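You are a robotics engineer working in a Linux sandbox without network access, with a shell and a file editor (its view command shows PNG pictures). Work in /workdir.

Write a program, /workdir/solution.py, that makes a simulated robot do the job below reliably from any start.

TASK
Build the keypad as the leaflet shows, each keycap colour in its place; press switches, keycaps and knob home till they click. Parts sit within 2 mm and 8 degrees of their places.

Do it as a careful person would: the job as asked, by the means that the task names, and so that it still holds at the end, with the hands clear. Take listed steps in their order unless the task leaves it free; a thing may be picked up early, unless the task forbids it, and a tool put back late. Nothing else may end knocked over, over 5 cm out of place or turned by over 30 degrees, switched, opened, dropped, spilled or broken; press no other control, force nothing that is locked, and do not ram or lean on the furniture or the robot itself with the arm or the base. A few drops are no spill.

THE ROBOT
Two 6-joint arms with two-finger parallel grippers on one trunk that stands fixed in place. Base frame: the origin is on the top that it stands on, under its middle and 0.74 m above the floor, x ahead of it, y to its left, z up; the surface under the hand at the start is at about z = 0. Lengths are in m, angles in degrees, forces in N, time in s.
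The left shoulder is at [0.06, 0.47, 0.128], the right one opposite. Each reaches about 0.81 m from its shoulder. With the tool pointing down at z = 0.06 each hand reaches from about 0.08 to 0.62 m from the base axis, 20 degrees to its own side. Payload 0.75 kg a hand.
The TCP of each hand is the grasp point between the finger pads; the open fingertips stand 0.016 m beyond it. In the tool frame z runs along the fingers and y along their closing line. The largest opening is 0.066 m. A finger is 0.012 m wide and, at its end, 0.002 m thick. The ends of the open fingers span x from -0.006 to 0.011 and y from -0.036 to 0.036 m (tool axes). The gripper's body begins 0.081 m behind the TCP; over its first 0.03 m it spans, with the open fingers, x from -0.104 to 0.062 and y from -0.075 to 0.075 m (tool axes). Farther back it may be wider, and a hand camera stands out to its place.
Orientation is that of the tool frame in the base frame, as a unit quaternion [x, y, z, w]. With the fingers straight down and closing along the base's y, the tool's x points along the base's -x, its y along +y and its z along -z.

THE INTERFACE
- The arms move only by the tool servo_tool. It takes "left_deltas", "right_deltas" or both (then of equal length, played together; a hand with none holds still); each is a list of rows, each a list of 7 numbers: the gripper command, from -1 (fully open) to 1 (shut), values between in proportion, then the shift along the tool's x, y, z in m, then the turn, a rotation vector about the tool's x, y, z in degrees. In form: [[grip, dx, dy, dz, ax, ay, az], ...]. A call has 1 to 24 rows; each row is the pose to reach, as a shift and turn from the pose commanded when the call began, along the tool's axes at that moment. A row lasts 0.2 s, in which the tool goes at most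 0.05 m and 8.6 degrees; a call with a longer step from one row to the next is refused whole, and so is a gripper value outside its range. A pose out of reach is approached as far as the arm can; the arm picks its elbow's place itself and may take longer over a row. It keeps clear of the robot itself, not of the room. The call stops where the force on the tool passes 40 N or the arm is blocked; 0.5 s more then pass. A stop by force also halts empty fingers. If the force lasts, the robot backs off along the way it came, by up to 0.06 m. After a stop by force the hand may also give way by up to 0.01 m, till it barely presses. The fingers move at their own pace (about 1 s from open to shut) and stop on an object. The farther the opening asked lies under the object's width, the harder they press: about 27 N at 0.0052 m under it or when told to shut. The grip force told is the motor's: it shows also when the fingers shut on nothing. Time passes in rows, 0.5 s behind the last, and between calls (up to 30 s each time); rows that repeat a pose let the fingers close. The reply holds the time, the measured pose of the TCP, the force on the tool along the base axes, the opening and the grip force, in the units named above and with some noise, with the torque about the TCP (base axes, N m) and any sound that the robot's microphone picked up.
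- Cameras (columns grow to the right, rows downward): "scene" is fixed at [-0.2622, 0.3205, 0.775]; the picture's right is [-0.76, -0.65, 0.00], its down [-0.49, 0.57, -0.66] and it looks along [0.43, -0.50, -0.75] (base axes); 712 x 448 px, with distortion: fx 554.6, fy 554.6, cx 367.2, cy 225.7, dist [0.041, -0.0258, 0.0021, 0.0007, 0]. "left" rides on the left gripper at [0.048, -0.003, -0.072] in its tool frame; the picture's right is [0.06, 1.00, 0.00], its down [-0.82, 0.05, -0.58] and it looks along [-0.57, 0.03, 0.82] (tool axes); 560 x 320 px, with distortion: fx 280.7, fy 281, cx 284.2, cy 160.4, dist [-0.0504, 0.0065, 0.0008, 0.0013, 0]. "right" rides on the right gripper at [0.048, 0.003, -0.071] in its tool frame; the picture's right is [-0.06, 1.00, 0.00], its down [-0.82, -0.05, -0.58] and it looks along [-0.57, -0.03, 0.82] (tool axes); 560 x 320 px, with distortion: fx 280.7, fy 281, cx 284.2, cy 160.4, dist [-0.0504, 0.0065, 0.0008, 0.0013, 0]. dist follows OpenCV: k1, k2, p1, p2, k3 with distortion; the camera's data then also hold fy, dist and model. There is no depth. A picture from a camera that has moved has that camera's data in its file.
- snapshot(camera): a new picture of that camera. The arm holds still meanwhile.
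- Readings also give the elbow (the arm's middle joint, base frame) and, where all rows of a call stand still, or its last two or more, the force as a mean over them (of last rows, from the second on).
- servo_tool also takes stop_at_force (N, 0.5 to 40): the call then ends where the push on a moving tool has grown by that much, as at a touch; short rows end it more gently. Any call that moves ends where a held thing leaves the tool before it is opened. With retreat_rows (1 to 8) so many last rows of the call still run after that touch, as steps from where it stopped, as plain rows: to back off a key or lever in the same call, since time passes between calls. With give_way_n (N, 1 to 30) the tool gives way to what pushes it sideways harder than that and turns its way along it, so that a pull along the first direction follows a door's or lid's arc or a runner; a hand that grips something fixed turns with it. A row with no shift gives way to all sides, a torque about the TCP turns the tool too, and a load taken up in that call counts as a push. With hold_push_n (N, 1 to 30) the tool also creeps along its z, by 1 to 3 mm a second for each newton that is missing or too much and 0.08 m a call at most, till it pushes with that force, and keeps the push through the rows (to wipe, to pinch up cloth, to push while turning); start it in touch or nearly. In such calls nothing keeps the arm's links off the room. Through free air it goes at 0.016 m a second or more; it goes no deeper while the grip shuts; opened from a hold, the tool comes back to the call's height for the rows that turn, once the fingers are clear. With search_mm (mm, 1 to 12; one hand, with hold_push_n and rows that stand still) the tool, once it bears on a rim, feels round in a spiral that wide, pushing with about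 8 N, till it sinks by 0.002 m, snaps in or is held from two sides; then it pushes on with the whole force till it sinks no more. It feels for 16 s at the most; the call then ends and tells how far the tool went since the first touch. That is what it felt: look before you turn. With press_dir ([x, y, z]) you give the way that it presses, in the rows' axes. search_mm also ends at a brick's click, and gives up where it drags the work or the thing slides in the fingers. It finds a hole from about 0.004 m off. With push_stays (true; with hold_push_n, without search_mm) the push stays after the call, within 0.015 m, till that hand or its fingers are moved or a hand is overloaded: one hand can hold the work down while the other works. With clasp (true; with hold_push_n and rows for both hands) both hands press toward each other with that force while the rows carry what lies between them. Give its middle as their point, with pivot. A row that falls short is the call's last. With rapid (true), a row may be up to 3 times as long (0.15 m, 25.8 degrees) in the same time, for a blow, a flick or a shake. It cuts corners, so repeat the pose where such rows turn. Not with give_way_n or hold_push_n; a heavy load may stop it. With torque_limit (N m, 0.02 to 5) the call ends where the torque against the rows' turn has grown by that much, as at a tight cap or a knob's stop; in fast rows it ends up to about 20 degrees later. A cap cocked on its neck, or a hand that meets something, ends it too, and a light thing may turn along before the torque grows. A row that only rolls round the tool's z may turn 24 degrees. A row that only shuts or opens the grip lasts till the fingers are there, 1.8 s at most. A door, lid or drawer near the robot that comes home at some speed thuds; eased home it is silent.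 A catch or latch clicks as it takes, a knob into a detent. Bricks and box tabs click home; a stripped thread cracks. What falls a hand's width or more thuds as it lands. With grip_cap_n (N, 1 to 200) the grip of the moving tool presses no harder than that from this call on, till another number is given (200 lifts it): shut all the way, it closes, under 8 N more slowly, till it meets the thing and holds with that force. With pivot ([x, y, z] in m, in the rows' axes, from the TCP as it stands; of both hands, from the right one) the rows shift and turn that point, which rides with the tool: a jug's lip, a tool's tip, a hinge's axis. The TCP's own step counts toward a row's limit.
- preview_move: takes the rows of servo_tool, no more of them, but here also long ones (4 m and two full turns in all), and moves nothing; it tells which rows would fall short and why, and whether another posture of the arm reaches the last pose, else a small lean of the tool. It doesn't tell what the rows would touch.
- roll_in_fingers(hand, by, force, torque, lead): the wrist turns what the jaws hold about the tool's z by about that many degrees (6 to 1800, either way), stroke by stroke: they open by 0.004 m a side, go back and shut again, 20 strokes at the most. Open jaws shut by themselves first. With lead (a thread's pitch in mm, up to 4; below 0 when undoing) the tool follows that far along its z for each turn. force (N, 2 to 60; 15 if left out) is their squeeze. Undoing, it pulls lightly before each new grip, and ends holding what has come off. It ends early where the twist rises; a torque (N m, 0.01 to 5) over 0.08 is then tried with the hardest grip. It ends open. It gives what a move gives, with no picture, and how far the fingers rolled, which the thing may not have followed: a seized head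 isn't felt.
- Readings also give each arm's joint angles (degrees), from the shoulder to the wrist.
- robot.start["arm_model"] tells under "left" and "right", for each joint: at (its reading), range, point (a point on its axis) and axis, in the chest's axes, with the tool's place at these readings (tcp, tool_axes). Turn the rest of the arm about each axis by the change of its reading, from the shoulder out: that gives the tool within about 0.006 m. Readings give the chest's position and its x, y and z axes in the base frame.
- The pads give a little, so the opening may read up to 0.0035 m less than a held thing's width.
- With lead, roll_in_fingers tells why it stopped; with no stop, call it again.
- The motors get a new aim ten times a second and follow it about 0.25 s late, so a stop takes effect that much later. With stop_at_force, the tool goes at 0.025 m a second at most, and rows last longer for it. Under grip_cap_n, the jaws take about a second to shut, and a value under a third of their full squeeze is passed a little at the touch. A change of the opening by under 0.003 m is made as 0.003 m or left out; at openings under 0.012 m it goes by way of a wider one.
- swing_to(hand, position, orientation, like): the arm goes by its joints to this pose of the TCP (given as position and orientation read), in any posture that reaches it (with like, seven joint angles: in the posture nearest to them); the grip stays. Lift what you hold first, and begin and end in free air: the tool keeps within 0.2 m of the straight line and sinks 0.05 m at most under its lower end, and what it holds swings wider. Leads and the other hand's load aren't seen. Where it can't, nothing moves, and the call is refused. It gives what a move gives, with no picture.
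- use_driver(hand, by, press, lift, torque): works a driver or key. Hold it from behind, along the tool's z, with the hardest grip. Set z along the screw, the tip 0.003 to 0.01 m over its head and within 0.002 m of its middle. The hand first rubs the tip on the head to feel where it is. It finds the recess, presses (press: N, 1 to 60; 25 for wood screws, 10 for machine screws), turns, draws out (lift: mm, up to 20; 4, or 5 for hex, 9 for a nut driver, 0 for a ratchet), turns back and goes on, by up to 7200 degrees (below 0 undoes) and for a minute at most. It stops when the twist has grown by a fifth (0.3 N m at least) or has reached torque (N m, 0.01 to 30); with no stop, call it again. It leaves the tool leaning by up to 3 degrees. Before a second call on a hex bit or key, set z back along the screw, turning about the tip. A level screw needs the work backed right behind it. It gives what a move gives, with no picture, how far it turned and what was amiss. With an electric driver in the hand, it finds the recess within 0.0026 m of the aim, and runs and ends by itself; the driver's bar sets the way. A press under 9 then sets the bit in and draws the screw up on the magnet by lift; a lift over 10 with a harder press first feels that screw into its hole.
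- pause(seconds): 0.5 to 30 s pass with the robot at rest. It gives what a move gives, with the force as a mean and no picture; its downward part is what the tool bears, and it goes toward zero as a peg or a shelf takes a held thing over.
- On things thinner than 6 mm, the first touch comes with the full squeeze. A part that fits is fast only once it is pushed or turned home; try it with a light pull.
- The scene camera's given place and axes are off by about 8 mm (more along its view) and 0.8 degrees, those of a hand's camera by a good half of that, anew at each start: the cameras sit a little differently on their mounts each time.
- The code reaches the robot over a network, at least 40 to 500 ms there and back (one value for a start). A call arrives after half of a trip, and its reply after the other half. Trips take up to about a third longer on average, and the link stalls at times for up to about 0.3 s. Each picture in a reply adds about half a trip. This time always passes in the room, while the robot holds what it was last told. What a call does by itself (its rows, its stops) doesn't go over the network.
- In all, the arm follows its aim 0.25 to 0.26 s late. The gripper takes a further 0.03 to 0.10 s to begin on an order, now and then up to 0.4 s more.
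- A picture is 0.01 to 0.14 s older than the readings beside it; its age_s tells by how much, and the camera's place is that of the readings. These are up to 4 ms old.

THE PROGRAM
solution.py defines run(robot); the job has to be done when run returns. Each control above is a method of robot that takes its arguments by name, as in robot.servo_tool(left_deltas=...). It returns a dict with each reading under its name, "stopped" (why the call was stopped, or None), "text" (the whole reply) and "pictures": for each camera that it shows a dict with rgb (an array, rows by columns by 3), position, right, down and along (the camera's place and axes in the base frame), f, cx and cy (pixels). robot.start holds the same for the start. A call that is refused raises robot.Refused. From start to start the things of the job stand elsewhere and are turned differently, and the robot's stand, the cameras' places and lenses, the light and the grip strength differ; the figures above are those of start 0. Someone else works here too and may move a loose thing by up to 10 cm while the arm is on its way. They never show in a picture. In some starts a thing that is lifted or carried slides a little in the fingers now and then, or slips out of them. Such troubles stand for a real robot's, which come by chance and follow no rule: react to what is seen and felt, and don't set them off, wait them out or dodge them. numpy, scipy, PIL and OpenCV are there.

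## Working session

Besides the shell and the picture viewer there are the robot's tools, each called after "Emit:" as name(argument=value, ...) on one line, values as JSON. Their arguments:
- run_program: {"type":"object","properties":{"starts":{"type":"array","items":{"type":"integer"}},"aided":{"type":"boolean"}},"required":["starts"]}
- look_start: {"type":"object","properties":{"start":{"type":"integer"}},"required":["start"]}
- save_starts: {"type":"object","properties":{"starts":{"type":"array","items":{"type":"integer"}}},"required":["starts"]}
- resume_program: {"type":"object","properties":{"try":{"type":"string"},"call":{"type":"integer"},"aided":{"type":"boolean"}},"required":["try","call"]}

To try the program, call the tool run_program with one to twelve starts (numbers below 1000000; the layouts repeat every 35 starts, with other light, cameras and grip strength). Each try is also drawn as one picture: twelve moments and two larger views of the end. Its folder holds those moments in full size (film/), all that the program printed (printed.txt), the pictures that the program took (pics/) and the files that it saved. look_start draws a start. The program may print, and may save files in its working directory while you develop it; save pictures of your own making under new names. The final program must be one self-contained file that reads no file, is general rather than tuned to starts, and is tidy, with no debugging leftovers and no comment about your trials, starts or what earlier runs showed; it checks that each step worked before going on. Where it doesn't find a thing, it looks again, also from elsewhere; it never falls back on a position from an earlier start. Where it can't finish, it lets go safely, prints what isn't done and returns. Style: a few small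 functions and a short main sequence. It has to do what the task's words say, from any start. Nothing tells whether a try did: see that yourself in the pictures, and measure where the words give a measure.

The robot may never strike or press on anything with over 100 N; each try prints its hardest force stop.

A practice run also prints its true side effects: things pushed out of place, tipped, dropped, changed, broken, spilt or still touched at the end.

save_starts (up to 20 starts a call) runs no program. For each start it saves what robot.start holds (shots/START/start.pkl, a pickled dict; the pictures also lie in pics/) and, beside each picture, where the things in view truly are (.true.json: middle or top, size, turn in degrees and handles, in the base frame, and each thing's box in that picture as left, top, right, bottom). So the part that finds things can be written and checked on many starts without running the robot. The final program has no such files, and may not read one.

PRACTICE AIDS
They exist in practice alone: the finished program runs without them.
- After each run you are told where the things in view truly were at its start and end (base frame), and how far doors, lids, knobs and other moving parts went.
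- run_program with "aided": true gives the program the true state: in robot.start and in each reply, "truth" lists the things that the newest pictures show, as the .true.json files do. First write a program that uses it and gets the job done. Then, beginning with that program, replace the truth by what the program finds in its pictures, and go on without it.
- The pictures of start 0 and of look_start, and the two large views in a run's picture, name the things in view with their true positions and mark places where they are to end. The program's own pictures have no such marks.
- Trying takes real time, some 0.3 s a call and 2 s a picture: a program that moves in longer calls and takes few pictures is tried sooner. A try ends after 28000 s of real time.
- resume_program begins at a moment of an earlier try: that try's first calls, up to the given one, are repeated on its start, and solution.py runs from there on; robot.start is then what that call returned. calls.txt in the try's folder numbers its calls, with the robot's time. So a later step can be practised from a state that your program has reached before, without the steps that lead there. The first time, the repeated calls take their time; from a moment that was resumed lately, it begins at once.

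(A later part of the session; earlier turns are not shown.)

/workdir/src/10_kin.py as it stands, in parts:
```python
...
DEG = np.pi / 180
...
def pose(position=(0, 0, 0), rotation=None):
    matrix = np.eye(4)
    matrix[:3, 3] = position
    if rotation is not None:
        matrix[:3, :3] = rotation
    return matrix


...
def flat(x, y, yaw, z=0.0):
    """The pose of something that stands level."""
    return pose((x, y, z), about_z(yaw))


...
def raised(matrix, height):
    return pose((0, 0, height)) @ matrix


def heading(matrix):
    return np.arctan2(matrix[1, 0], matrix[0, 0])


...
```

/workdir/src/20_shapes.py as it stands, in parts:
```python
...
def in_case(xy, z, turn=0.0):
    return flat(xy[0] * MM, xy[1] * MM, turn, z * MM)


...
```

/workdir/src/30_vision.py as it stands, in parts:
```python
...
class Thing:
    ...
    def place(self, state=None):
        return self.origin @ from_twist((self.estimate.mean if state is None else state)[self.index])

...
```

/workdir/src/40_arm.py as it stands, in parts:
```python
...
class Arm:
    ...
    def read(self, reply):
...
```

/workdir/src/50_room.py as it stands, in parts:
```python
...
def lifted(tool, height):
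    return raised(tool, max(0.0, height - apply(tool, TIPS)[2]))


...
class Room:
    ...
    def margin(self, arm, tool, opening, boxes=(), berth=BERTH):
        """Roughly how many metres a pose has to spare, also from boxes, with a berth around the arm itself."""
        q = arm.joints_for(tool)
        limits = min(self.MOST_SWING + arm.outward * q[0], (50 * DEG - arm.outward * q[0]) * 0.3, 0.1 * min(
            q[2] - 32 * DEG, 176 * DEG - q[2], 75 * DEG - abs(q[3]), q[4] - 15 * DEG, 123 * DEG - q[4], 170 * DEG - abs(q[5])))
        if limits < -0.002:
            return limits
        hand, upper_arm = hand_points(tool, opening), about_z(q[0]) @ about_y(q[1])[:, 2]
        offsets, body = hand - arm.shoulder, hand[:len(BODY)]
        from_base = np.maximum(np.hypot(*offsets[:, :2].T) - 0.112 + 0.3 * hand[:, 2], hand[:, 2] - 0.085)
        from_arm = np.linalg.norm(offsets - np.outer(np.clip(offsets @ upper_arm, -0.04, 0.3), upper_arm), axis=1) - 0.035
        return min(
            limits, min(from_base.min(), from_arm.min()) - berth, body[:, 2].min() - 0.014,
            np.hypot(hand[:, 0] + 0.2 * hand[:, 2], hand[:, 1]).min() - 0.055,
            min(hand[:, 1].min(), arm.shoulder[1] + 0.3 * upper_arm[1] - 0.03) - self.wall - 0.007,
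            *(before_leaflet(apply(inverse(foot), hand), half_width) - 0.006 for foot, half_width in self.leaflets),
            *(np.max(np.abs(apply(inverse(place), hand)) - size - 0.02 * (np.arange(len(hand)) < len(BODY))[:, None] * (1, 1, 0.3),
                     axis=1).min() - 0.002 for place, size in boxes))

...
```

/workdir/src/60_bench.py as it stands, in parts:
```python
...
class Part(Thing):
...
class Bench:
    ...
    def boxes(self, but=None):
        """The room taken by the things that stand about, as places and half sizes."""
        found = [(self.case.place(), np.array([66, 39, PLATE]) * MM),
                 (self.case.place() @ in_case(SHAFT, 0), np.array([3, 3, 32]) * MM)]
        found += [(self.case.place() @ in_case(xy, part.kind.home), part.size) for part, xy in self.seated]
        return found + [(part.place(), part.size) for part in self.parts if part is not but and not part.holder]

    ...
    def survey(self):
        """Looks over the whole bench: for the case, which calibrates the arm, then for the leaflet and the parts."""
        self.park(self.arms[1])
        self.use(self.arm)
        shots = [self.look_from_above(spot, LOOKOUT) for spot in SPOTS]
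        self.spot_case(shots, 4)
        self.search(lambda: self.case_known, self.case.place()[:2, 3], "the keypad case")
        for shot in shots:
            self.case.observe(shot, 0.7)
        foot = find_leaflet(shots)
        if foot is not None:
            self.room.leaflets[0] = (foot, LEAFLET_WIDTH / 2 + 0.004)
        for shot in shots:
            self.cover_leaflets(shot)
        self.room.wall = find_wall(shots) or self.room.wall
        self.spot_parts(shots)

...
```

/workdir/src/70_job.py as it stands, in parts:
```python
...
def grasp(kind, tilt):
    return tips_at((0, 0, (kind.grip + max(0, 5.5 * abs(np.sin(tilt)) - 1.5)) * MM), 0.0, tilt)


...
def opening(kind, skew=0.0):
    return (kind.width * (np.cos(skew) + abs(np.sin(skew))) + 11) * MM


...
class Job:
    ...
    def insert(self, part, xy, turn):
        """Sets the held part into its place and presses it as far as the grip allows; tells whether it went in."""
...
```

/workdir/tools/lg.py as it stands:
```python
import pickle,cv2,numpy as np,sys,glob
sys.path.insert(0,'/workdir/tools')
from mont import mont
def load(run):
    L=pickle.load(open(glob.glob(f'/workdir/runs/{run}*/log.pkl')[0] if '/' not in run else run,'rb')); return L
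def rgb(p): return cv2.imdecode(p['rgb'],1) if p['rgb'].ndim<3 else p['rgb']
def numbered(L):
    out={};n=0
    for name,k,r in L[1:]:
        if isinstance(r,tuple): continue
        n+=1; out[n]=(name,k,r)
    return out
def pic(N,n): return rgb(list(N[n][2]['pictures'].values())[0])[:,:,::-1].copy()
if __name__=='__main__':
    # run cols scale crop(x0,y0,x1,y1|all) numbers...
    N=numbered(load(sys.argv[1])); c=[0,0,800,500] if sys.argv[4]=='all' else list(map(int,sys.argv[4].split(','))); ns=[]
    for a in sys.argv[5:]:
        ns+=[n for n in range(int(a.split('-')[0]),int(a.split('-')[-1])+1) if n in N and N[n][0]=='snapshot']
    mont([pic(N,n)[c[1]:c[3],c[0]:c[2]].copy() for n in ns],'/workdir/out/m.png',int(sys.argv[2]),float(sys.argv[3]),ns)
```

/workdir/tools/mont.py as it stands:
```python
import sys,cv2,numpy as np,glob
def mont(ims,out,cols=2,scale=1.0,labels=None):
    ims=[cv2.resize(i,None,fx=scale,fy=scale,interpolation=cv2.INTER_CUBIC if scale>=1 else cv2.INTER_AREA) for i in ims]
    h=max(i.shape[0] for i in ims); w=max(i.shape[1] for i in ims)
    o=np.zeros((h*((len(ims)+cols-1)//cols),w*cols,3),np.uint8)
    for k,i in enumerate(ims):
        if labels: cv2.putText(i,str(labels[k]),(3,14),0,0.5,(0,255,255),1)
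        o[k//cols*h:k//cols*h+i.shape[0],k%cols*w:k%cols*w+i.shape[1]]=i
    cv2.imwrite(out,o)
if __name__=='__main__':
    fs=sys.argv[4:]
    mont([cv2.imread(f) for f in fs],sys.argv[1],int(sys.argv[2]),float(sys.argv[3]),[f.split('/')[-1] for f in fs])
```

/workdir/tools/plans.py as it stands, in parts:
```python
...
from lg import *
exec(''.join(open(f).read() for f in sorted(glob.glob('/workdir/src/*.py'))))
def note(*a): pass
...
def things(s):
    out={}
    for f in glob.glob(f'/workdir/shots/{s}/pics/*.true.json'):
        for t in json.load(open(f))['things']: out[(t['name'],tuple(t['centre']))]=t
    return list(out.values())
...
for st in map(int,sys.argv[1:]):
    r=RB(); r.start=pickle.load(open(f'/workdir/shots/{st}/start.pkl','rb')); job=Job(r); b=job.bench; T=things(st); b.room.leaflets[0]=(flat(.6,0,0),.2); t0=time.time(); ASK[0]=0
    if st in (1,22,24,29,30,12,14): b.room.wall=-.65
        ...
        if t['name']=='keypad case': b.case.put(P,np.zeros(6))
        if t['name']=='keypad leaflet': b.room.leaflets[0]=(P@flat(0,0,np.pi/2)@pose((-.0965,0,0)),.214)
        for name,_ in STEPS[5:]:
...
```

```bash
cd /workdir && export OMP_NUM_THREADS=1 && cat > tools/why.py <<'EOF'
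# which margin term binds
import sys,pickle,json,time; sys.path.insert(0,'/workdir/tools')
from lg import *
src=''.join(open(f).read() for f in sorted(glob.glob('/workdir/src/*.py')))
src=src.replace('''        return min(
            limits,''','''        return MIN(
            limits,''').replace('if limits < -0.002:','if limits < -0.05:')
LAST=[None]
def MIN(*a): LAST[0]=a; return min(a)
exec(src)
def note(*a): pass
class RB: pass
def things(s):
    out={}
    for f in glob.glob(f'/workdir/shots/{s}/pics/*.true.json'):
        for t in json.load(open(f))['things']: out[(t['name'],tuple(t['centre']))]=t
    return list(out.values())
N='limits self body mast wall leaf leaf2'.split()
st=int(sys.argv[1]); what=sys.argv[2]; KIND=lambda n: SWITCH if n=='switch' else KNOB if n=='knob' else CAP
r=RB(); r.start=pickle.load(open(f'/workdir/shots/{st}/start.pkl','rb')); job=Job(r); b=job.bench; T=things(st); b.room.leaflets[0]=(flat(.6,0,0),.2)
if st in (1,22,24,29,30,12,14): b.room.wall=-.65
for t in T:
    P=flat(*t['centre'][:2],t['yaw']*DEG)
    if t['name']=='keypad case': b.case.put(P,np.zeros(6))
    if t['name']=='keypad leaflet': b.room.leaflets[0]=(P@flat(0,0,np.pi/2)@pose((-.0965,0,0)),.214)
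    for name,_ in STEPS[5:]:
        if name in t['name']: b.parts.append(Part(b.estimate,name,KIND(name),P,3))
if what.isdigit():
    name,xy=STEPS[int(what)]; kind=KIND(name); place=b.case.place()@in_case(xy,min(kind.home+3,kind.entered)); boxes=b.boxes(); sk=[0]
else:
    p=[p for p in b.parts if what in p.name][0]; kind=p.kind; place=p.place(); b.parts=[x for x in b.parts if x.kind is KNOB or (kind is CAP and x.kind is CAP)]; boxes=b.boxes(p); sk=[0,*SKEWS] if kind is CAP else [0]
print('at',place[:3,3].round(3),round(heading(place)/DEG))
res=[]
for arm in b.arms:
  for tilt in TILTS:
    for k in range(kind.turns):
      for s in sk:
        tool=place@flat(0,0,k*2*np.pi/kind.turns+s)@grasp(kind,tilt); terms=[]; ms=[]
        for T_,bx in ((lifted(raised(tool,.03),CRUISE),()),(tool,boxes)):
            m=job.room.margin(arm,T_,opening(kind,s),bx,0); ms.append(m)
            if m>-.05: terms+=[(round(float(v)*1000,1),N[i] if i<len(N) else 'box%d'%(i-len(N))) for i,v in enumerate(LAST[0]) if v<0.002 or i==1 and bx]
        res.append((min(ms),arm.side,round(tilt/DEG),round((heading(tool)/DEG)%360-180),round(s/DEG),terms))
for x in sorted(res,key=lambda x:-x[0])[:int(sys.argv[3]) if len(sys.argv)>3 else 4]: print(x[1:])
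EOF
for a in "29 1" "29 2" "29 5" "29 12" "8 blue" "22 white" "26 knob" "26 12"; do echo "== $a"; python tools/why.py $a; done
```

```text
== 29 1
at [ 0.063 -0.278  0.016] -110
('right', 15, 160, 0, [(29.0, 'self'), (1.7, 'box0')])
('right', 43, 160, 0, [(20.5, 'self'), (1.6, 'box0')])
('right', 36, 160, 0, [(22.2, 'self'), (1.6, 'box0')])
('right', 22, 160, 0, [(26.2, 'self'), (1.6, 'box0')])
== 29 2
at [ 0.054 -0.302  0.016] -110
('right', 36, 160, 0, [(5.6, 'self'), (1.6, 'box0')])
('right', 22, 160, 0, [(19.3, 'self'), (1.6, 'box0')])
('right', 29, 160, 0, [(13.7, 'self'), (1.6, 'box0')])
('right', -22, -20, 0, [(15.4, 'self'), (1.3, 'box0')])
== 29 5
at [ 0.017 -0.288  0.016] -110
('right', 36, 160, 0, [(5.6, 'self'), (1.6, 'box0')])
('right', 29, 160, 0, [(13.7, 'self'), (1.6, 'box0')])
('right', -29, -20, 0, [(10.4, 'self'), (1.2, 'box0')])
('right', -35, -20, 0, [(3.0, 'self'), (1.1, 'box0')])
== 29 12
at [ 0.013 -0.328  0.024] -110
('right', 43, -155, 0, [(15.4, 'self')])
('right', 43, -140, 0, [(27.3, 'self')])
('right', 36, -155, 0, [(13.3, 'self')])
('right', -29, 25, 0, [(12.8, 'self')])
== 8 blue
at [ 0.179 -0.529  0.   ] -14
('right', -35, 20, 34, [(5.7, 'self')])
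('right', 36, -160, 34, [(5.5, 'self')])
('right', 43, -160, 34, [(6.2, 'self')])
('right', 43, -138, -34, [(3.1, 'self')])
== 22 white
at [ 0.091 -0.353  0.   ] -46
('right', -35, 69, 25, [(6.0, 'self')])
('right', -29, 69, 25, [(5.4, 'self')])
('right', -22, 69, 25, [(4.8, 'self')])
('right', -15, 69, 25, [(4.2, 'self')])
== 26 knob
at [ 0.185 -0.441  0.   ] -174
('right', -35, 6, 0, [(13.9, 'self')])
('right', -35, 21, 0, [(13.6, 'self')])
('right', -29, 6, 0, [(13.3, 'self')])
('right', -29, 21, 0, [(13.0, 'self')])
== 26 12
at [ 0.304 -0.235  0.024] -81
('right', 0, -81, 0, [(187.7, 'self')])
('right', 0, -66, 0, [(184.5, 'self')])
('right', 0, -6, 0, [(195.2, 'self')])
('right', 0, 9, 0, [(201.8, 'self')])
```

```bash
cd /workdir && ls src tools runs && wc -l src/*.py && cat tools/build.sh && cat tools/dev.py && cat tools/common.py
```

```text
runs:
002_start1
004_start1
005_start1
006_start2
007_start2
008_start0
009_start11
009_start3
010_start10
010_start4
011_start10
011_start11
011_start26
011_start34
012_start11
012_start34
013_start11
013_start34
014_start10
014_start11
014_start34
015_start10
015_start11
015_start34
016_start25
016_start26
016_start32
016_start34
017_start1
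017_start2
017_start3
017_start5
018_start2
018_start24
019_start2

src:
10_kin.py
20_shapes.py
30_vision.py
40_arm.py
50_room.py
55_finding.py
60_bench.py
70_job.py

tools:
base.py
build.sh
cal1.py
cal2.py
cal3.py
cal4.py
clk.py
common.py
crops.py
dbg1.py
dbg2.py
det0.py
dev.py
dims.py
fing.py
fric.py
fric2.py
fric3.py
fric4.py
held.py
kin.py
lags.py
lg.py
mock.py
mont.py
need.py
noise.py
plans.py
plot.py
prev.py
prev2.py
prev3.py
prev4.py
prev5.py
prev6.py
prev7.py
replay.py
shape.py
sheet.py
stats.py
stiff.py
sum.py
t_core.py
top.py
v0.py
wall.py
why.py
x1.py
x2.py
x3.py
x4.py
x5.py
x6.py
x7.py
  112 src/10_kin.py
  126 src/20_shapes.py
  267 src/30_vision.py
  191 src/40_arm.py
  119 src/50_room.py
  129 src/55_finding.py
  206 src/60_bench.py
  269 src/70_job.py
 1419 total
#!/bin/bash
# usage: build.sh [dev tail]
cd /workdir
if [ -z "$1" ]; then cat src/*.py > solution.py; else cat src/*.py tools/dev.py "$@" > solution.py; fi
python -c "import ast;ast.parse(open('solution.py').read())" && wc -l solution.py


# ================================================================ development harness
import pickle, time
np.set_printoptions(suppress=True, linewidth=200, precision=2)
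class Logged:
    def __init__(s, robot):
        s._r = robot; s.start = robot.start; s.Refused = robot.Refused; s.log = [('start', {}, robot.start)]; s.truth = {}; s.now = 0; s.n = 0
    def __getattr__(s, name):
        def call(**k):
            try: r = getattr(s._r, name)(**k)
            except s.Refused as e:
                s.log.append((name, k, ('refused', str(e)))); raise
            s.n += 1; s.now = r.get('time_s', s.now)
            c = dict(r); c['pictures'] = {n: dict(p, rgb=cv2.imencode('.png', p['rgb'])[1]) for n, p in r.get('pictures', {}).items()}
            s.log.append((name, k, c)); s.last = r
            return r
        return call
    def dump(s): pickle.dump(s.log, open('log.pkl', 'wb'))
def extra(reply):
    skip = ('time_s', 'left_', 'right_', 'chest', 'left joints', 'right joints', 'hardest press', 'stops so far')
    return ' | '.join(l for l in reply['text'].split('\n') if l and not l.startswith(skip))
def show(m): return '%s rpy %s' % ((m[:3, 3] * 1e3).round(2), Rotation.from_matrix(m[:3, :3]).as_euler('xyz', degrees=True).round(2))
def overlay(shot, items, name=None, s=2):
    im = cv2.resize(shot.image[:, :, ::-1].astype(np.uint8), None, fx=s, fy=s, interpolation=cv2.INTER_CUBIC)
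    for c in cv2.findContours(cv2.resize(shot.clear, None, fx=s, fy=s, interpolation=cv2.INTER_NEAREST), cv2.RETR_LIST, cv2.CHAIN_APPROX_NONE)[0]: cv2.polylines(im, [c], True, (255, 0, 255), 1)
    for shape, view in items:
        p, n, seen = shot.trace(shape, view); seen &= shot.shows(p)
        for u in p[seen]: cv2.circle(im, tuple(np.round(((u + .5) * s - .5) * 16).astype(int).tolist()), 12, (0, 255, 0), -1, cv2.LINE_AA, 4)
    if name: cv2.imwrite(name, im)
    return im
ROBOT = None
def note(*items):
    def f(a):
        if isinstance(a, np.ndarray) and a.shape == (4, 4): return show(a)
        if isinstance(a, (float, np.floating)): return '%.2f' % a
        return str(a)
    print('%4d %6.1f' % (ROBOT.n, ROBOT.now), *map(f, items))
_run = run
def run(robot):
    global ROBOT
    ROBOT = robot = Logged(robot)
    try: _run(robot)
    finally: robot.dump(); print('.' * 2000)
```

```bash
cd /workdir && cat src/00*.py 2>/dev/null; cat src/10_kin.py src/20_shapes.py src/30_vision.py
```

```text
import re
from collections import namedtuple

import cv2
import numpy as np
from scipy.spatial import ConvexHull
from scipy.spatial.transform import Rotation

MM = 0.001
DEG = np.pi / 180


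# ---------------------------------------------------------------- poses

def pose(position=(0, 0, 0), rotation=None):
    matrix = np.eye(4)
    matrix[:3, 3] = position
    if rotation is not None:
        matrix[:3, :3] = rotation
    return matrix


def about_y(angle):
    c, s = np.cos(angle), np.sin(angle)
    return np.array([[c, 0, s], [0, 1, 0], [-s, 0, c]])


def about_z(angle):
    c, s = np.cos(angle), np.sin(angle)
    return np.array([[c, -s, 0], [s, c, 0], [0, 0, 1]])


def flat(x, y, yaw, z=0.0):
    """The pose of something that stands level."""
    return pose((x, y, z), about_z(yaw))


def from_twist(twist):
    return pose(twist[:3], cv2.Rodrigues(np.array(twist[3:], float))[0])


def to_twist(matrix):
    return np.r_[matrix[:3, 3], Rotation.from_matrix(matrix[:3, :3]).as_rotvec()]


def inverse(matrix):
    rotation = matrix[:3, :3].T
    return pose(-rotation @ matrix[:3, 3], rotation)


def apply(matrix, points):
    return np.asarray(points) @ matrix[:3, :3].T + matrix[:3, 3]


def raised(matrix, height):
    return pose((0, 0, height)) @ matrix


def heading(matrix):
    return np.arctan2(matrix[1, 0], matrix[0, 0])


def distance_between(first, second):
    return np.linalg.norm(first[:2, 3] - second[:2, 3])


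def pointing_down(position, yaw, tilt=0.0):
    """A tool pose whose camera faces along yaw; tilt swings the fingers that way too."""
    return pose(position, about_z(yaw) @ about_y(np.pi - tilt))


# ---------------------------------------------------------------- kinematics

UPPER_ARM = np.array([0.05955, 0.0, 0.3])
FOREARM = 0.3
WRIST_TO_TCP = 0.1998


def forward(shoulder, q):
    """The tool's pose at the joint angles q; all roll joints count anticlockwise."""
    upper = about_z(q[0]) @ about_y(q[1])
    fore = upper @ about_y(q[2])
    tool = fore @ about_z(q[3]) @ about_y(q[4]) @ about_z(q[5])
    return pose(shoulder + upper @ UPPER_ARM + fore[:, 2] * FOREARM + tool[:, 2] * WRIST_TO_TCP, tool)


def backward(shoulder, tool):
    """The elbow-up joint angles for a tool pose; beyond reach, those of the arm stretched toward it."""
    wrist = tool[:3, 3] - tool[:3, 2] * WRIST_TO_TCP - shoulder
    upper = np.linalg.norm(UPPER_ARM)
    span = np.clip(np.linalg.norm(wrist), 0.01, upper + FOREARM - 0.1 * MM)
    lean = np.arctan2(np.hypot(*wrist[:2]), wrist[2])
    first = lean - np.arccos((upper ** 2 + span ** 2 - FOREARM ** 2) / (2 * upper * span))
    second = lean + np.arccos((FOREARM ** 2 + span ** 2 - upper ** 2) / (2 * FOREARM * span))
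    swing, lift = np.arctan2(wrist[1], wrist[0]), first - np.arctan2(UPPER_ARM[0], UPPER_ARM[2])
    rest = (about_z(swing) @ about_y(second)).T @ tool[:3, :3]
    return np.array([swing, lift, second - lift, np.arctan2(rest[1, 2], rest[0, 2]),
                     np.arccos(np.clip(rest[2, 2], -1, 1)), np.arctan2(rest[2, 1], -rest[2, 0])])


def jacobian(shoulder, q):
    """The tool's twist, in its own axes, for a turn of each joint."""
    back = inverse(forward(shoulder, q))
    return np.array([to_twist(back @ forward(shoulder, q + step)) for step in np.eye(6) * 1e-6]).T / 1e-6


def fused_joints(shoulder, q, tool):
    """The joint angles that agree best with both the rounded joint readings and the tool's reading."""
    weights = 0.033 * DEG / np.repeat([0.1 * MM, 0.06 * DEG], 3)
    slopes = jacobian(shoulder, q) * weights[:, None]
    miss = weights * to_twist(inverse(forward(shoulder, q)) @ tool)
    return q + np.linalg.solve(slopes.T @ slopes + np.eye(6), slopes.T @ miss)


# ---------------------------------------------------------------- shapes (sizes in mm)

def rectangle(width, depth, z, x=0.0, y=0.0):
    return np.array([[x + i * width / 2, y + j * depth / 2, z] for i, j in ((-1, -1), (1, -1), (1, 1), (-1, 1))])


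def square(size, z, x=0.0, y=0.0):
    return rectangle(size, size, z, x, y)


def circle(diameter, z, x=0.0, y=0.0, corners=24):
    angles, radius = np.arange(corners) * 2 * np.pi / corners, diameter / 2 / np.cos(np.pi / corners)
    return np.c_[x + np.cos(angles) * radius, y + np.sin(angles) * radius, np.full(corners, z)]


def four_fold(corners, z):
    """The ring that repeats these corners at each quarter turn."""
    return np.vstack([np.c_[corners, np.full(len(corners), z)] @ about_z(turn * np.pi / 2).T for turn in range(4)])


def outline(*rings):
    return [edge for ring in rings for edge in zip(ring, np.roll(ring, -1, axis=0))]


class Shape:
    """Edges, sampled as points with directions, and the convex solids that can hide them.

    Marks are edges that show whatever the light and the background are.
    """

    def __init__(self, edges, solids=(), marks=(), spacing=1.5):
        self.edges, self.solids = np.array([*marks, *edges], float), [np.array(solid, float) for solid in solids]
        starts, spans = self.edges[:, 0], self.edges[:, 1] - self.edges[:, 0]
        lengths = np.linalg.norm(spans, axis=1)
        counts = np.maximum(lengths // spacing - 1, 1).astype(int)
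        self.edge_of = np.repeat(np.arange(len(counts)), counts)
        shares = np.concatenate([(np.arange(count) + 1) / (count + 1) for count in counts])
        self.points = (starts[self.edge_of] + spans[self.edge_of] * shares[:, None]) * MM
        self.marked = self.edge_of < (len(marks) or len(edges))
        self.along = (spans / lengths[:, None])[self.edge_of]
        self.faces = [np.unique(ConvexHull(solid * MM).equations.round(7), axis=0) for solid in self.solids]

    def unhidden(self, eye):
        """Which points have a free line of sight to the eye."""
        free = np.ones(len(self.points), bool)
        for faces in self.faces:
            near = self.points @ faces[:, :3].T + faces[:, 3] + 0.05 * MM
            far = eye @ faces[:, :3].T + faces[:, 3]
            crossing = near / (near - far + 1e-12)
            enters = np.where(near > 0, np.where(far > 0, 2, crossing), 0).max(axis=1)
            leaves = np.where((near <= 0) & (far > 0), crossing, 1).min(axis=1)
            free &= enters >= leaves
        return free


def switch_shape():
    foot, skirt, waist, top = square(13.75, 0), square(14.85, 5.65), square(14.65, 9.3), square(12.3, 11)
    edges = outline(foot, skirt, waist, top) + list(zip(foot, square(13.75, 4.6))) + list(zip(skirt, waist))
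    solids = [np.r_[foot, square(13.75, 5.65)], np.r_[skirt, waist, top], np.r_[square(3.5, 11), square(3.5, 15)]]
    return Shape(edges, solids, outline(square(6.83, 11.05)))


def cap_shape(legend=()):
    foot, top = square(17.6, 0), square(15.5, 10)
    return Shape(outline(foot, top) + list(zip(foot, top)), [np.r_[foot, top]], outline(*legend))


def knob_shape():
    foot, shoulder, top = circle(26.1, 0), circle(26, 15.2), circle(24.5, 16)
    return Shape(outline(foot, shoulder, top), [np.r_[foot, shoulder, top]])


PLATE = 18.0
SOCKETS = [(x, y) for y in (20, -20) for x in (-46, -21, 4)]
SHAFT = (43, -10)

# grip: the height of the fingertips over the part's foot. mouth, entered, home: the height of that foot in the case at the
# first touch, once it is safely in, and after the click. within: how well it is lined up. press: newtons while it is held.
Kind = namedtuple("Kind", "shape width height grip mouth entered home within press turns")
SWITCH = Kind(switch_shape(), 15.6, 15, grip=7.5, mouth=PLATE, entered=15.8, home=13.2, within=0.55, press=15, turns=4)
CAP = Kind(cap_shape(), 17.6, 10, grip=3, mouth=28.2, entered=26.6, home=25, within=0.8, press=30, turns=4)
KNOB = Kind(knob_shape(), 26.1, 16, grip=6, mouth=32, entered=27, home=21, within=0.7, press=35, turns=24)

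# The keycaps in the order of the sockets, with the outlines of their legends.
KEYCAPS = {
    "red keycap": cap_shape([circle(7.4, 10, corners=12)]),
    "yellow keycap": cap_shape([four_fold([(4.15, -1), (4.15, 1), (1, 1)], 10)]),
    "green keycap": cap_shape([four_fold([(4.55, 0)], 10)]),
    "blue keycap": cap_shape([square(6.55, 10)]),
    "white keycap": cap_shape([square(2.9, 10, x, y) for x in (-2.2, 2.2) for y in (-2.2, 2.2)]),
    "purple keycap": cap_shape([four_fold([(5.4, 0), (1.27, 1.27)], 10)]),
}

# The leaflet's steps: back row before front row, switches before keycaps, the knob last.
STEPS = [*(("switch", socket) for socket in SOCKETS), *zip(KEYCAPS, SOCKETS), ("knob", SHAFT)]


def in_case(xy, z, turn=0.0):
    return flat(xy[0] * MM, xy[1] * MM, turn, z * MM)


def case_shape(seated=()):
    """The case with parts on it, given as pairs of a shape and its offset."""
    top = rectangle(132, 78, PLATE)
    edges = outline(top, rectangle(32, 14, PLATE, 42.5, 22), *[square(14.35, PLATE, x, y) for x, y in SOCKETS])
    solids = [np.r_[circle(6, PLATE, *SHAFT, 8), circle(6, 32, *SHAFT, 8)], np.r_[top, rectangle(132, 78, 0)]]
    for shape, offset in seated:
        edges += list(shape.edges + offset)
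        solids += [solid + offset for solid in shape.solids]
    return Shape(edges, solids, spacing=2.2)


# A finger as the hand's camera sees it, y counted outward from its pad: flank, two tip corners, inner edge.
FINGER = np.array([[14.03, 16.63, -15.87], [8.41, 0.09, 16.32], [-1.59, -0.15, 15.13], [-20.18, 5.06, -35.0]])
TIPS = np.array([3.4, 0.0, 15.8]) * MM


def finger_outline(width, side):
    return (FINGER + (0, width / MM / 2, 0)) * (1, side, 1)


def fingers_shape(width):
    outlines = [finger_outline(width, side) for side in (-1, 1)]
    return Shape([edge for corners in outlines for edge in zip(corners, corners[1:])])


# ---------------------------------------------------------------- pictures

DIRECTIONS = 12


def camera_pose(picture):
    axes = np.array([picture["right"], picture["down"], picture["along"]]).T
    return pose(picture["position"], Rotation.from_matrix(axes).as_matrix())


def sample(image, pixels):
    pixels = np.asarray(pixels, np.float32)
    return cv2.remap(image, pixels[..., 0], pixels[..., 1], cv2.INTER_CUBIC, borderMode=cv2.BORDER_REPLICATE)


def edge_maps(image, clear):
    """For each of several directions across an edge: how clearly each pixel shows such an edge."""
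    smooth = cv2.GaussianBlur(image, (0, 0), 0.8)
    across, down = cv2.Sobel(smooth, -1, 1, 0) / 8, cv2.Sobel(smooth, -1, 0, 1) / 8
    total = np.sum(across ** 2 + down ** 2, axis=2)
    angles = np.arange(DIRECTIONS) * np.pi / DIRECTIONS
    shares = [np.sum((across * np.cos(a) + down * np.sin(a)) ** 2, axis=2) / (total + 1e-3) for a in angles]
    strength = np.sqrt(total) / (np.sqrt(total) + 8)
    return [np.where(clear, share ** 4 * strength - 0.27 * strength, 0).astype(np.float32) for share in shares]


def shifted_scores(maps, pixels, normals, low, size):
    """How well edge points match the maps at every shift from low on, as a table of that size."""
    bins = np.round(np.arctan2(normals[:, 1], normals[:, 0]) * DIRECTIONS / np.pi).astype(int) % DIRECTIONS
    scores = np.zeros((size[1], size[0]), np.float32)
    height, width = maps[0].shape
    for (u, v), direction in zip(np.round(pixels + low).astype(int), bins):
        left, top, right, bottom = max(u, 0), max(v, 0), min(u + size[0], width), min(v + size[1], height)
        if left < right and top < bottom:
            scores[top - v:bottom - v, left - u:right - u] += maps[direction][top:bottom, left:right]
    return scores


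class Shot:
    """A picture from a hand's camera, with the joint readings that go with it."""

    def __init__(self, arm, picture):
        self.arm = arm
        self.image = picture["rgb"].astype(np.float32)
        self.focal, self.centre = np.array([picture["f"], picture["fy"]]), np.array([picture["cx"], picture["cy"]])
        self.distortion = picture["dist"]
        self.q = arm.q
        self.clear = np.zeros(self.image.shape[:2], np.uint8)
        self.clear[3:-3, 3:-3] = 1
        self._maps = None

    def camera(self, state=None):
        return self.arm.camera(self.q, state)

    def project(self, points):
        k1, k2, p1, p2, _ = self.distortion
        x, y = np.moveaxis(np.clip(points[..., :2] / np.maximum(points[..., 2:], 0.01), -1.6, 1.6), -1, 0)
        r2 = x * x + y * y
        gain = 1 + k1 * r2 + k2 * r2 * r2
        bent = (x * gain + 2 * p1 * x * y + p2 * (r2 + 2 * x * x), y * gain + p1 * (r2 + 2 * y * y) + 2 * p2 * x * y)
        return np.stack(bent, axis=-1) * self.focal + self.centre

    def shows(self, pixels):
        u, v = np.moveaxis(np.clip(np.round(pixels).astype(int), 0, np.array(self.clear.shape[::-1]) - 1), -1, 0)
        return self.clear[v, u] > 0

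    def cover(self, polygon, border=5):
        polygon = [np.round(polygon).astype(np.int32)]
        cv2.fillPoly(self.clear, polygon, 0)
        cv2.polylines(self.clear, polygon, True, 0, border)
        self._maps = None

    def cover_solid(self, view, corners, border=5):
        """Covers the convex solid with these corners, which it samples, as they may lie behind the camera."""
        points = apply(view, (corners[:, None] + (corners - corners[:, None]) * np.linspace(0, 1, 9)[:, None, None, None]).reshape(-1, 3))
        pixels = self.project(points[points[:, 2] > 0.02]).astype(np.float32)
        if len(pixels):
            self.cover(cv2.convexHull(pixels)[:, 0], border)

    def cover_fingers(self):
        for side in (-1, 1):
            corners = finger_outline(self.arm.width, side)
            pixels = self.project(apply(inverse(self.arm.mount()), corners * MM))
            flank, _, _, inner = pixels
            below = inner + 3 * (inner - pixels[2])
            self.cover(np.r_[[flank + (600 * side, 0)], pixels, [below, below + (900 * side, 0)]], border=7)

    def maps(self):
        if self._maps is None:
            self._maps = edge_maps(self.image, self.clear > 0)
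        return self._maps

    def trace(self, shape, view):
        """Where a shape's points fall, the directions across their edges, and which are unhidden."""
        points = apply(view, shape.points)
        pixels = self.project(points)
        along = self.project(points + shape.along @ view[:3, :3].T * MM) - pixels
        lengths = np.linalg.norm(along, axis=1)
        broadside = lengths * points[:, 2] > 0.2 * MM * self.focal[0]
        normals = along[:, ::-1] * (1, -1) / (lengths[:, None] + 1e-9)
        return pixels, normals, broadside & shape.unhidden(inverse(view)[:3, 3])

    def nearest_edges(self, pixels, normals, reach):
        """How far along its normal the clearest edge lies from each pixel, and its contrast."""
        steps = np.arange(-reach - 1.5, reach + 1.6, 0.5)
        lines = pixels[:, None] + normals[:, None] * steps[:, None]
        sideways = normals[:, None, ::-1] * (1, -1)
        colours = sum(sample(self.image, lines + sideways * side) for side in (-1, 0, 1)) / 3
        contrast = np.linalg.norm(colours[:, 4:] - colours[:, :-4], axis=2)
        before, middle, after, steps = contrast[:, :-2], contrast[:, 1:-1], contrast[:, 2:], steps[3:-3]
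        merit = ((middle >= before) & (middle >= after)) * np.minimum(middle, 40) * np.exp(-(steps / reach) ** 2)
        best = np.arange(len(pixels)), merit.argmax(axis=1)
        bend = np.minimum(before[best] - 2 * middle[best] + after[best], -1e-6)
        offsets = steps[best[1]] + np.clip(0.25 * (before[best] - after[best]) / bend, -0.5, 0.5)
        return offsets, np.where(merit[best] > 0, middle[best], 0)


# ---------------------------------------------------------------- fitting shapes

class Fit:
    """A shape's pose in a picture: the expected view, bent by a twist until its edges match."""

    PIXEL_NOISE, EDGE_BIAS = 0.3, 0.2

    def __init__(self, shot, shape, view, prior, twist, reaches=(3.5, 2.5, 2.0, 1.5, 1.5)):
        self.twist, self.covariance, self.support, self.matched = twist, prior, 0.0, 0
        certainty = np.linalg.inv(prior)
        for reach in reaches:
            self.view = view @ from_twist(self.twist)
            pixels, normals, seen = shot.trace(shape, self.view)
            seen &= shot.shows(pixels)
            if seen.sum() < 8:
                self.support, self.matched = 0.0, 0
                return
            offsets, contrast = shot.nearest_edges(pixels[seen], normals[seen], reach)
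            slopes = self.slopes(shot, shape.points[seen], normals[seen])
            misses = offsets
            for _ in range(3):
                weights = self.weights(shape.edge_of[seen], contrast, misses / (0.3 * reach))
                self.covariance = np.linalg.inv(slopes.T @ (slopes * weights[:, None]) + certainty)
                step = self.covariance @ (slopes.T @ (weights * offsets) - certainty @ self.twist)
                misses = offsets - slopes @ step
            self.view = self.view @ from_twist(step)
            self.twist = to_twist(inverse(view) @ self.view)
        hits, marked = (np.abs(misses) < 0.8) & (contrast > 10), shape.marked[seen]
        self.matched, self.support = hits.sum(), (hits.mean() + hits[marked].sum() / max(marked.sum(), 4)) / 2

    def slopes(self, shot, points, normals):
        """How far each edge point moves across its edge for each component of a twist."""
        placed = apply(self.view, points)
        pull = np.c_[normals, -np.sum(normals * placed[:, :2], axis=1) / placed[:, 2]] * shot.focal[0] / placed[:, 2:]
        pull = pull @ self.view[:3, :3]
        return np.c_[pull, np.cross(points, pull)]

    def weights(self, edge_of, contrast, misses):
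        """Faint and stray points count less, and the points of one edge share an error."""
        weights = np.clip((contrast - 6) / 20, 0, 1) / (1 + misses ** 2) ** 2 / self.PIXEL_NOISE ** 2
        return weights / (1 + np.bincount(edge_of, weights)[edge_of] * self.EDGE_BIAS ** 2)


def rough_twists(shot, shape, view, prior, tries=40, keep=3):
    """The twists within the prior at which the shape lies best on the picture's edges."""
    pixels, _, seen = shot.trace(shape, view)
    inside = np.all((pixels > -30) & (pixels < np.array(shot.clear.shape[::-1]) + 30), axis=1) & seen
    if inside.sum() < 8:
        return []
    middle = shape.points[inside].mean(axis=0)
    slide = np.array([shot.project(apply(view @ from_twist(step), middle)) for step in np.eye(6) * 1e-5])
    slide = (slide - shot.project(apply(view, middle))).T / 1e-5
    spread = slide @ prior @ slide.T
    to_shift = prior @ slide.T @ np.linalg.inv(spread)
    reach = int(min(3.5 * np.sqrt(spread.diagonal().max()) + 2, 60))
    shifts = np.mgrid[-reach:reach + 1, -reach:reach + 1][::-1].reshape(2, -1).T
    unlikely = 0.002 * inside.sum() * np.sum(shifts @ np.linalg.inv(spread + np.eye(2)) * shifts, axis=1)
    draws = np.random.default_rng(0).multivariate_normal(np.zeros(6), 1.5 * prior, tries)
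    found = []
    for twist in [np.zeros(6), *(draws - draws @ slide.T @ to_shift.T)]:
        pixels, normals, seen = shot.trace(shape, view @ from_twist(twist))
        scores = shifted_scores(shot.maps(), pixels[seen], normals[seen], -reach, (2 * reach + 1,) * 2).ravel() - unlikely
        start = view @ from_twist(twist + to_shift @ shifts[scores.argmax()])
        wanted = shot.project(apply(view @ from_twist(twist), middle)) + shifts[scores.argmax()]
        start[:2, 3] += (wanted - shot.project(apply(start, middle))) * apply(start, middle)[2] / shot.focal
        found.append((scores.max(), to_twist(inverse(view) @ start)))
    return [twist for _, twist in sorted(found, key=lambda item: -item[0])[:keep]]


def best_fit(shot, shape, view, prior, tries=12):
    starts = [np.zeros(6)] + rough_twists(shot, shape, view, prior, tries)
    return max((Fit(shot, shape, view, prior, twist) for twist in starts), key=lambda fit: fit.matched * fit.support)


# ---------------------------------------------------------------- what is known

class Estimate:
    """One Kalman filter for the errors of both arms and the places of all things."""

    def __init__(self):
        self.mean, self.covariance = np.zeros(0), np.zeros((0, 0))

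    def add(self, spread):
        index = len(self.mean) + np.arange(len(spread))
        self.mean, self.covariance = np.pad(self.mean, (0, len(spread))), np.pad(self.covariance, (0, len(spread)))
        self.blur(index, spread)
        return index

    def blur(self, index, spread):
        self.covariance[index, index] += np.square(spread)

    def restart(self, index, spread):
        self.mean[index] = self.covariance[index] = self.covariance[:, index] = 0
        self.blur(index, spread)

    def predict(self, placing, index):
        """A pose that depends on these entries, the covariance of its twist, and that with all entries."""
        expected = placing(self.mean)
        back, slopes = inverse(expected), np.zeros((6, len(self.mean)))
        for entry in index:
            change = back @ placing(self.mean + 1e-6 * (np.arange(len(self.mean)) == entry))
            slopes[:, entry] = np.r_[change[:3, 3], change[2, 1], change[0, 2], change[1, 0]] / 1e-6
        return expected, slopes @ self.covariance @ slopes.T, self.covariance @ slopes.T

    def correct(self, prior, link, twist, posterior):
        gain = link @ np.linalg.inv(prior)
        self.mean = self.mean + gain @ twist
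        self.covariance = self.covariance - gain @ (prior - posterior) @ gain.T


def spread(sideways, height, lean, turn):
    """Standard deviations for a twist, from mm and degrees."""
    return np.array([sideways * MM, sideways * MM, height * MM, lean * DEG, lean * DEG, turn * DEG])


class Thing:
    """Something with a known shape, placed in the base frame or, while held, in a tool's frame."""

    SLACK = np.diag(spread(0.1, 0.2, 0.15, 0.05) ** 2)

    def __init__(self, estimate, shape):
        self.estimate, self.shape = estimate, shape
        self.index = estimate.add(np.zeros(6))
        self.origin, self.holder = np.eye(4), None

    def put(self, origin, doubt, holder=None):
        self.origin, self.holder = origin, holder
        self.estimate.restart(self.index, doubt)

    def place(self, state=None):
        return self.origin @ from_twist((self.estimate.mean if state is None else state)[self.index])

    def expected_in(self, shot):
        def view(state):
            camera = shot.arm.mount(state) if self.holder else shot.camera(state)
            return inverse(camera) @ self.place(state)

        view, prior, link = self.estimate.predict(view, np.r_[shot.arm.index, self.index])
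        return view, prior + self.SLACK, link

    def observe(self, shot, support=0.6, tries=12):
        """Learns from the thing's look in a picture; gives the fit, or None if it is not where expected."""
        view, prior, link = self.expected_in(shot)
        fit = best_fit(shot, self.shape, view, prior, tries)
        if fit.support < support or fit.matched < 15 or fit.twist @ np.linalg.solve(prior, fit.twist) > 40:
            return None
        self.estimate.correct(prior, link, fit.twist, fit.covariance)
        return fit
```

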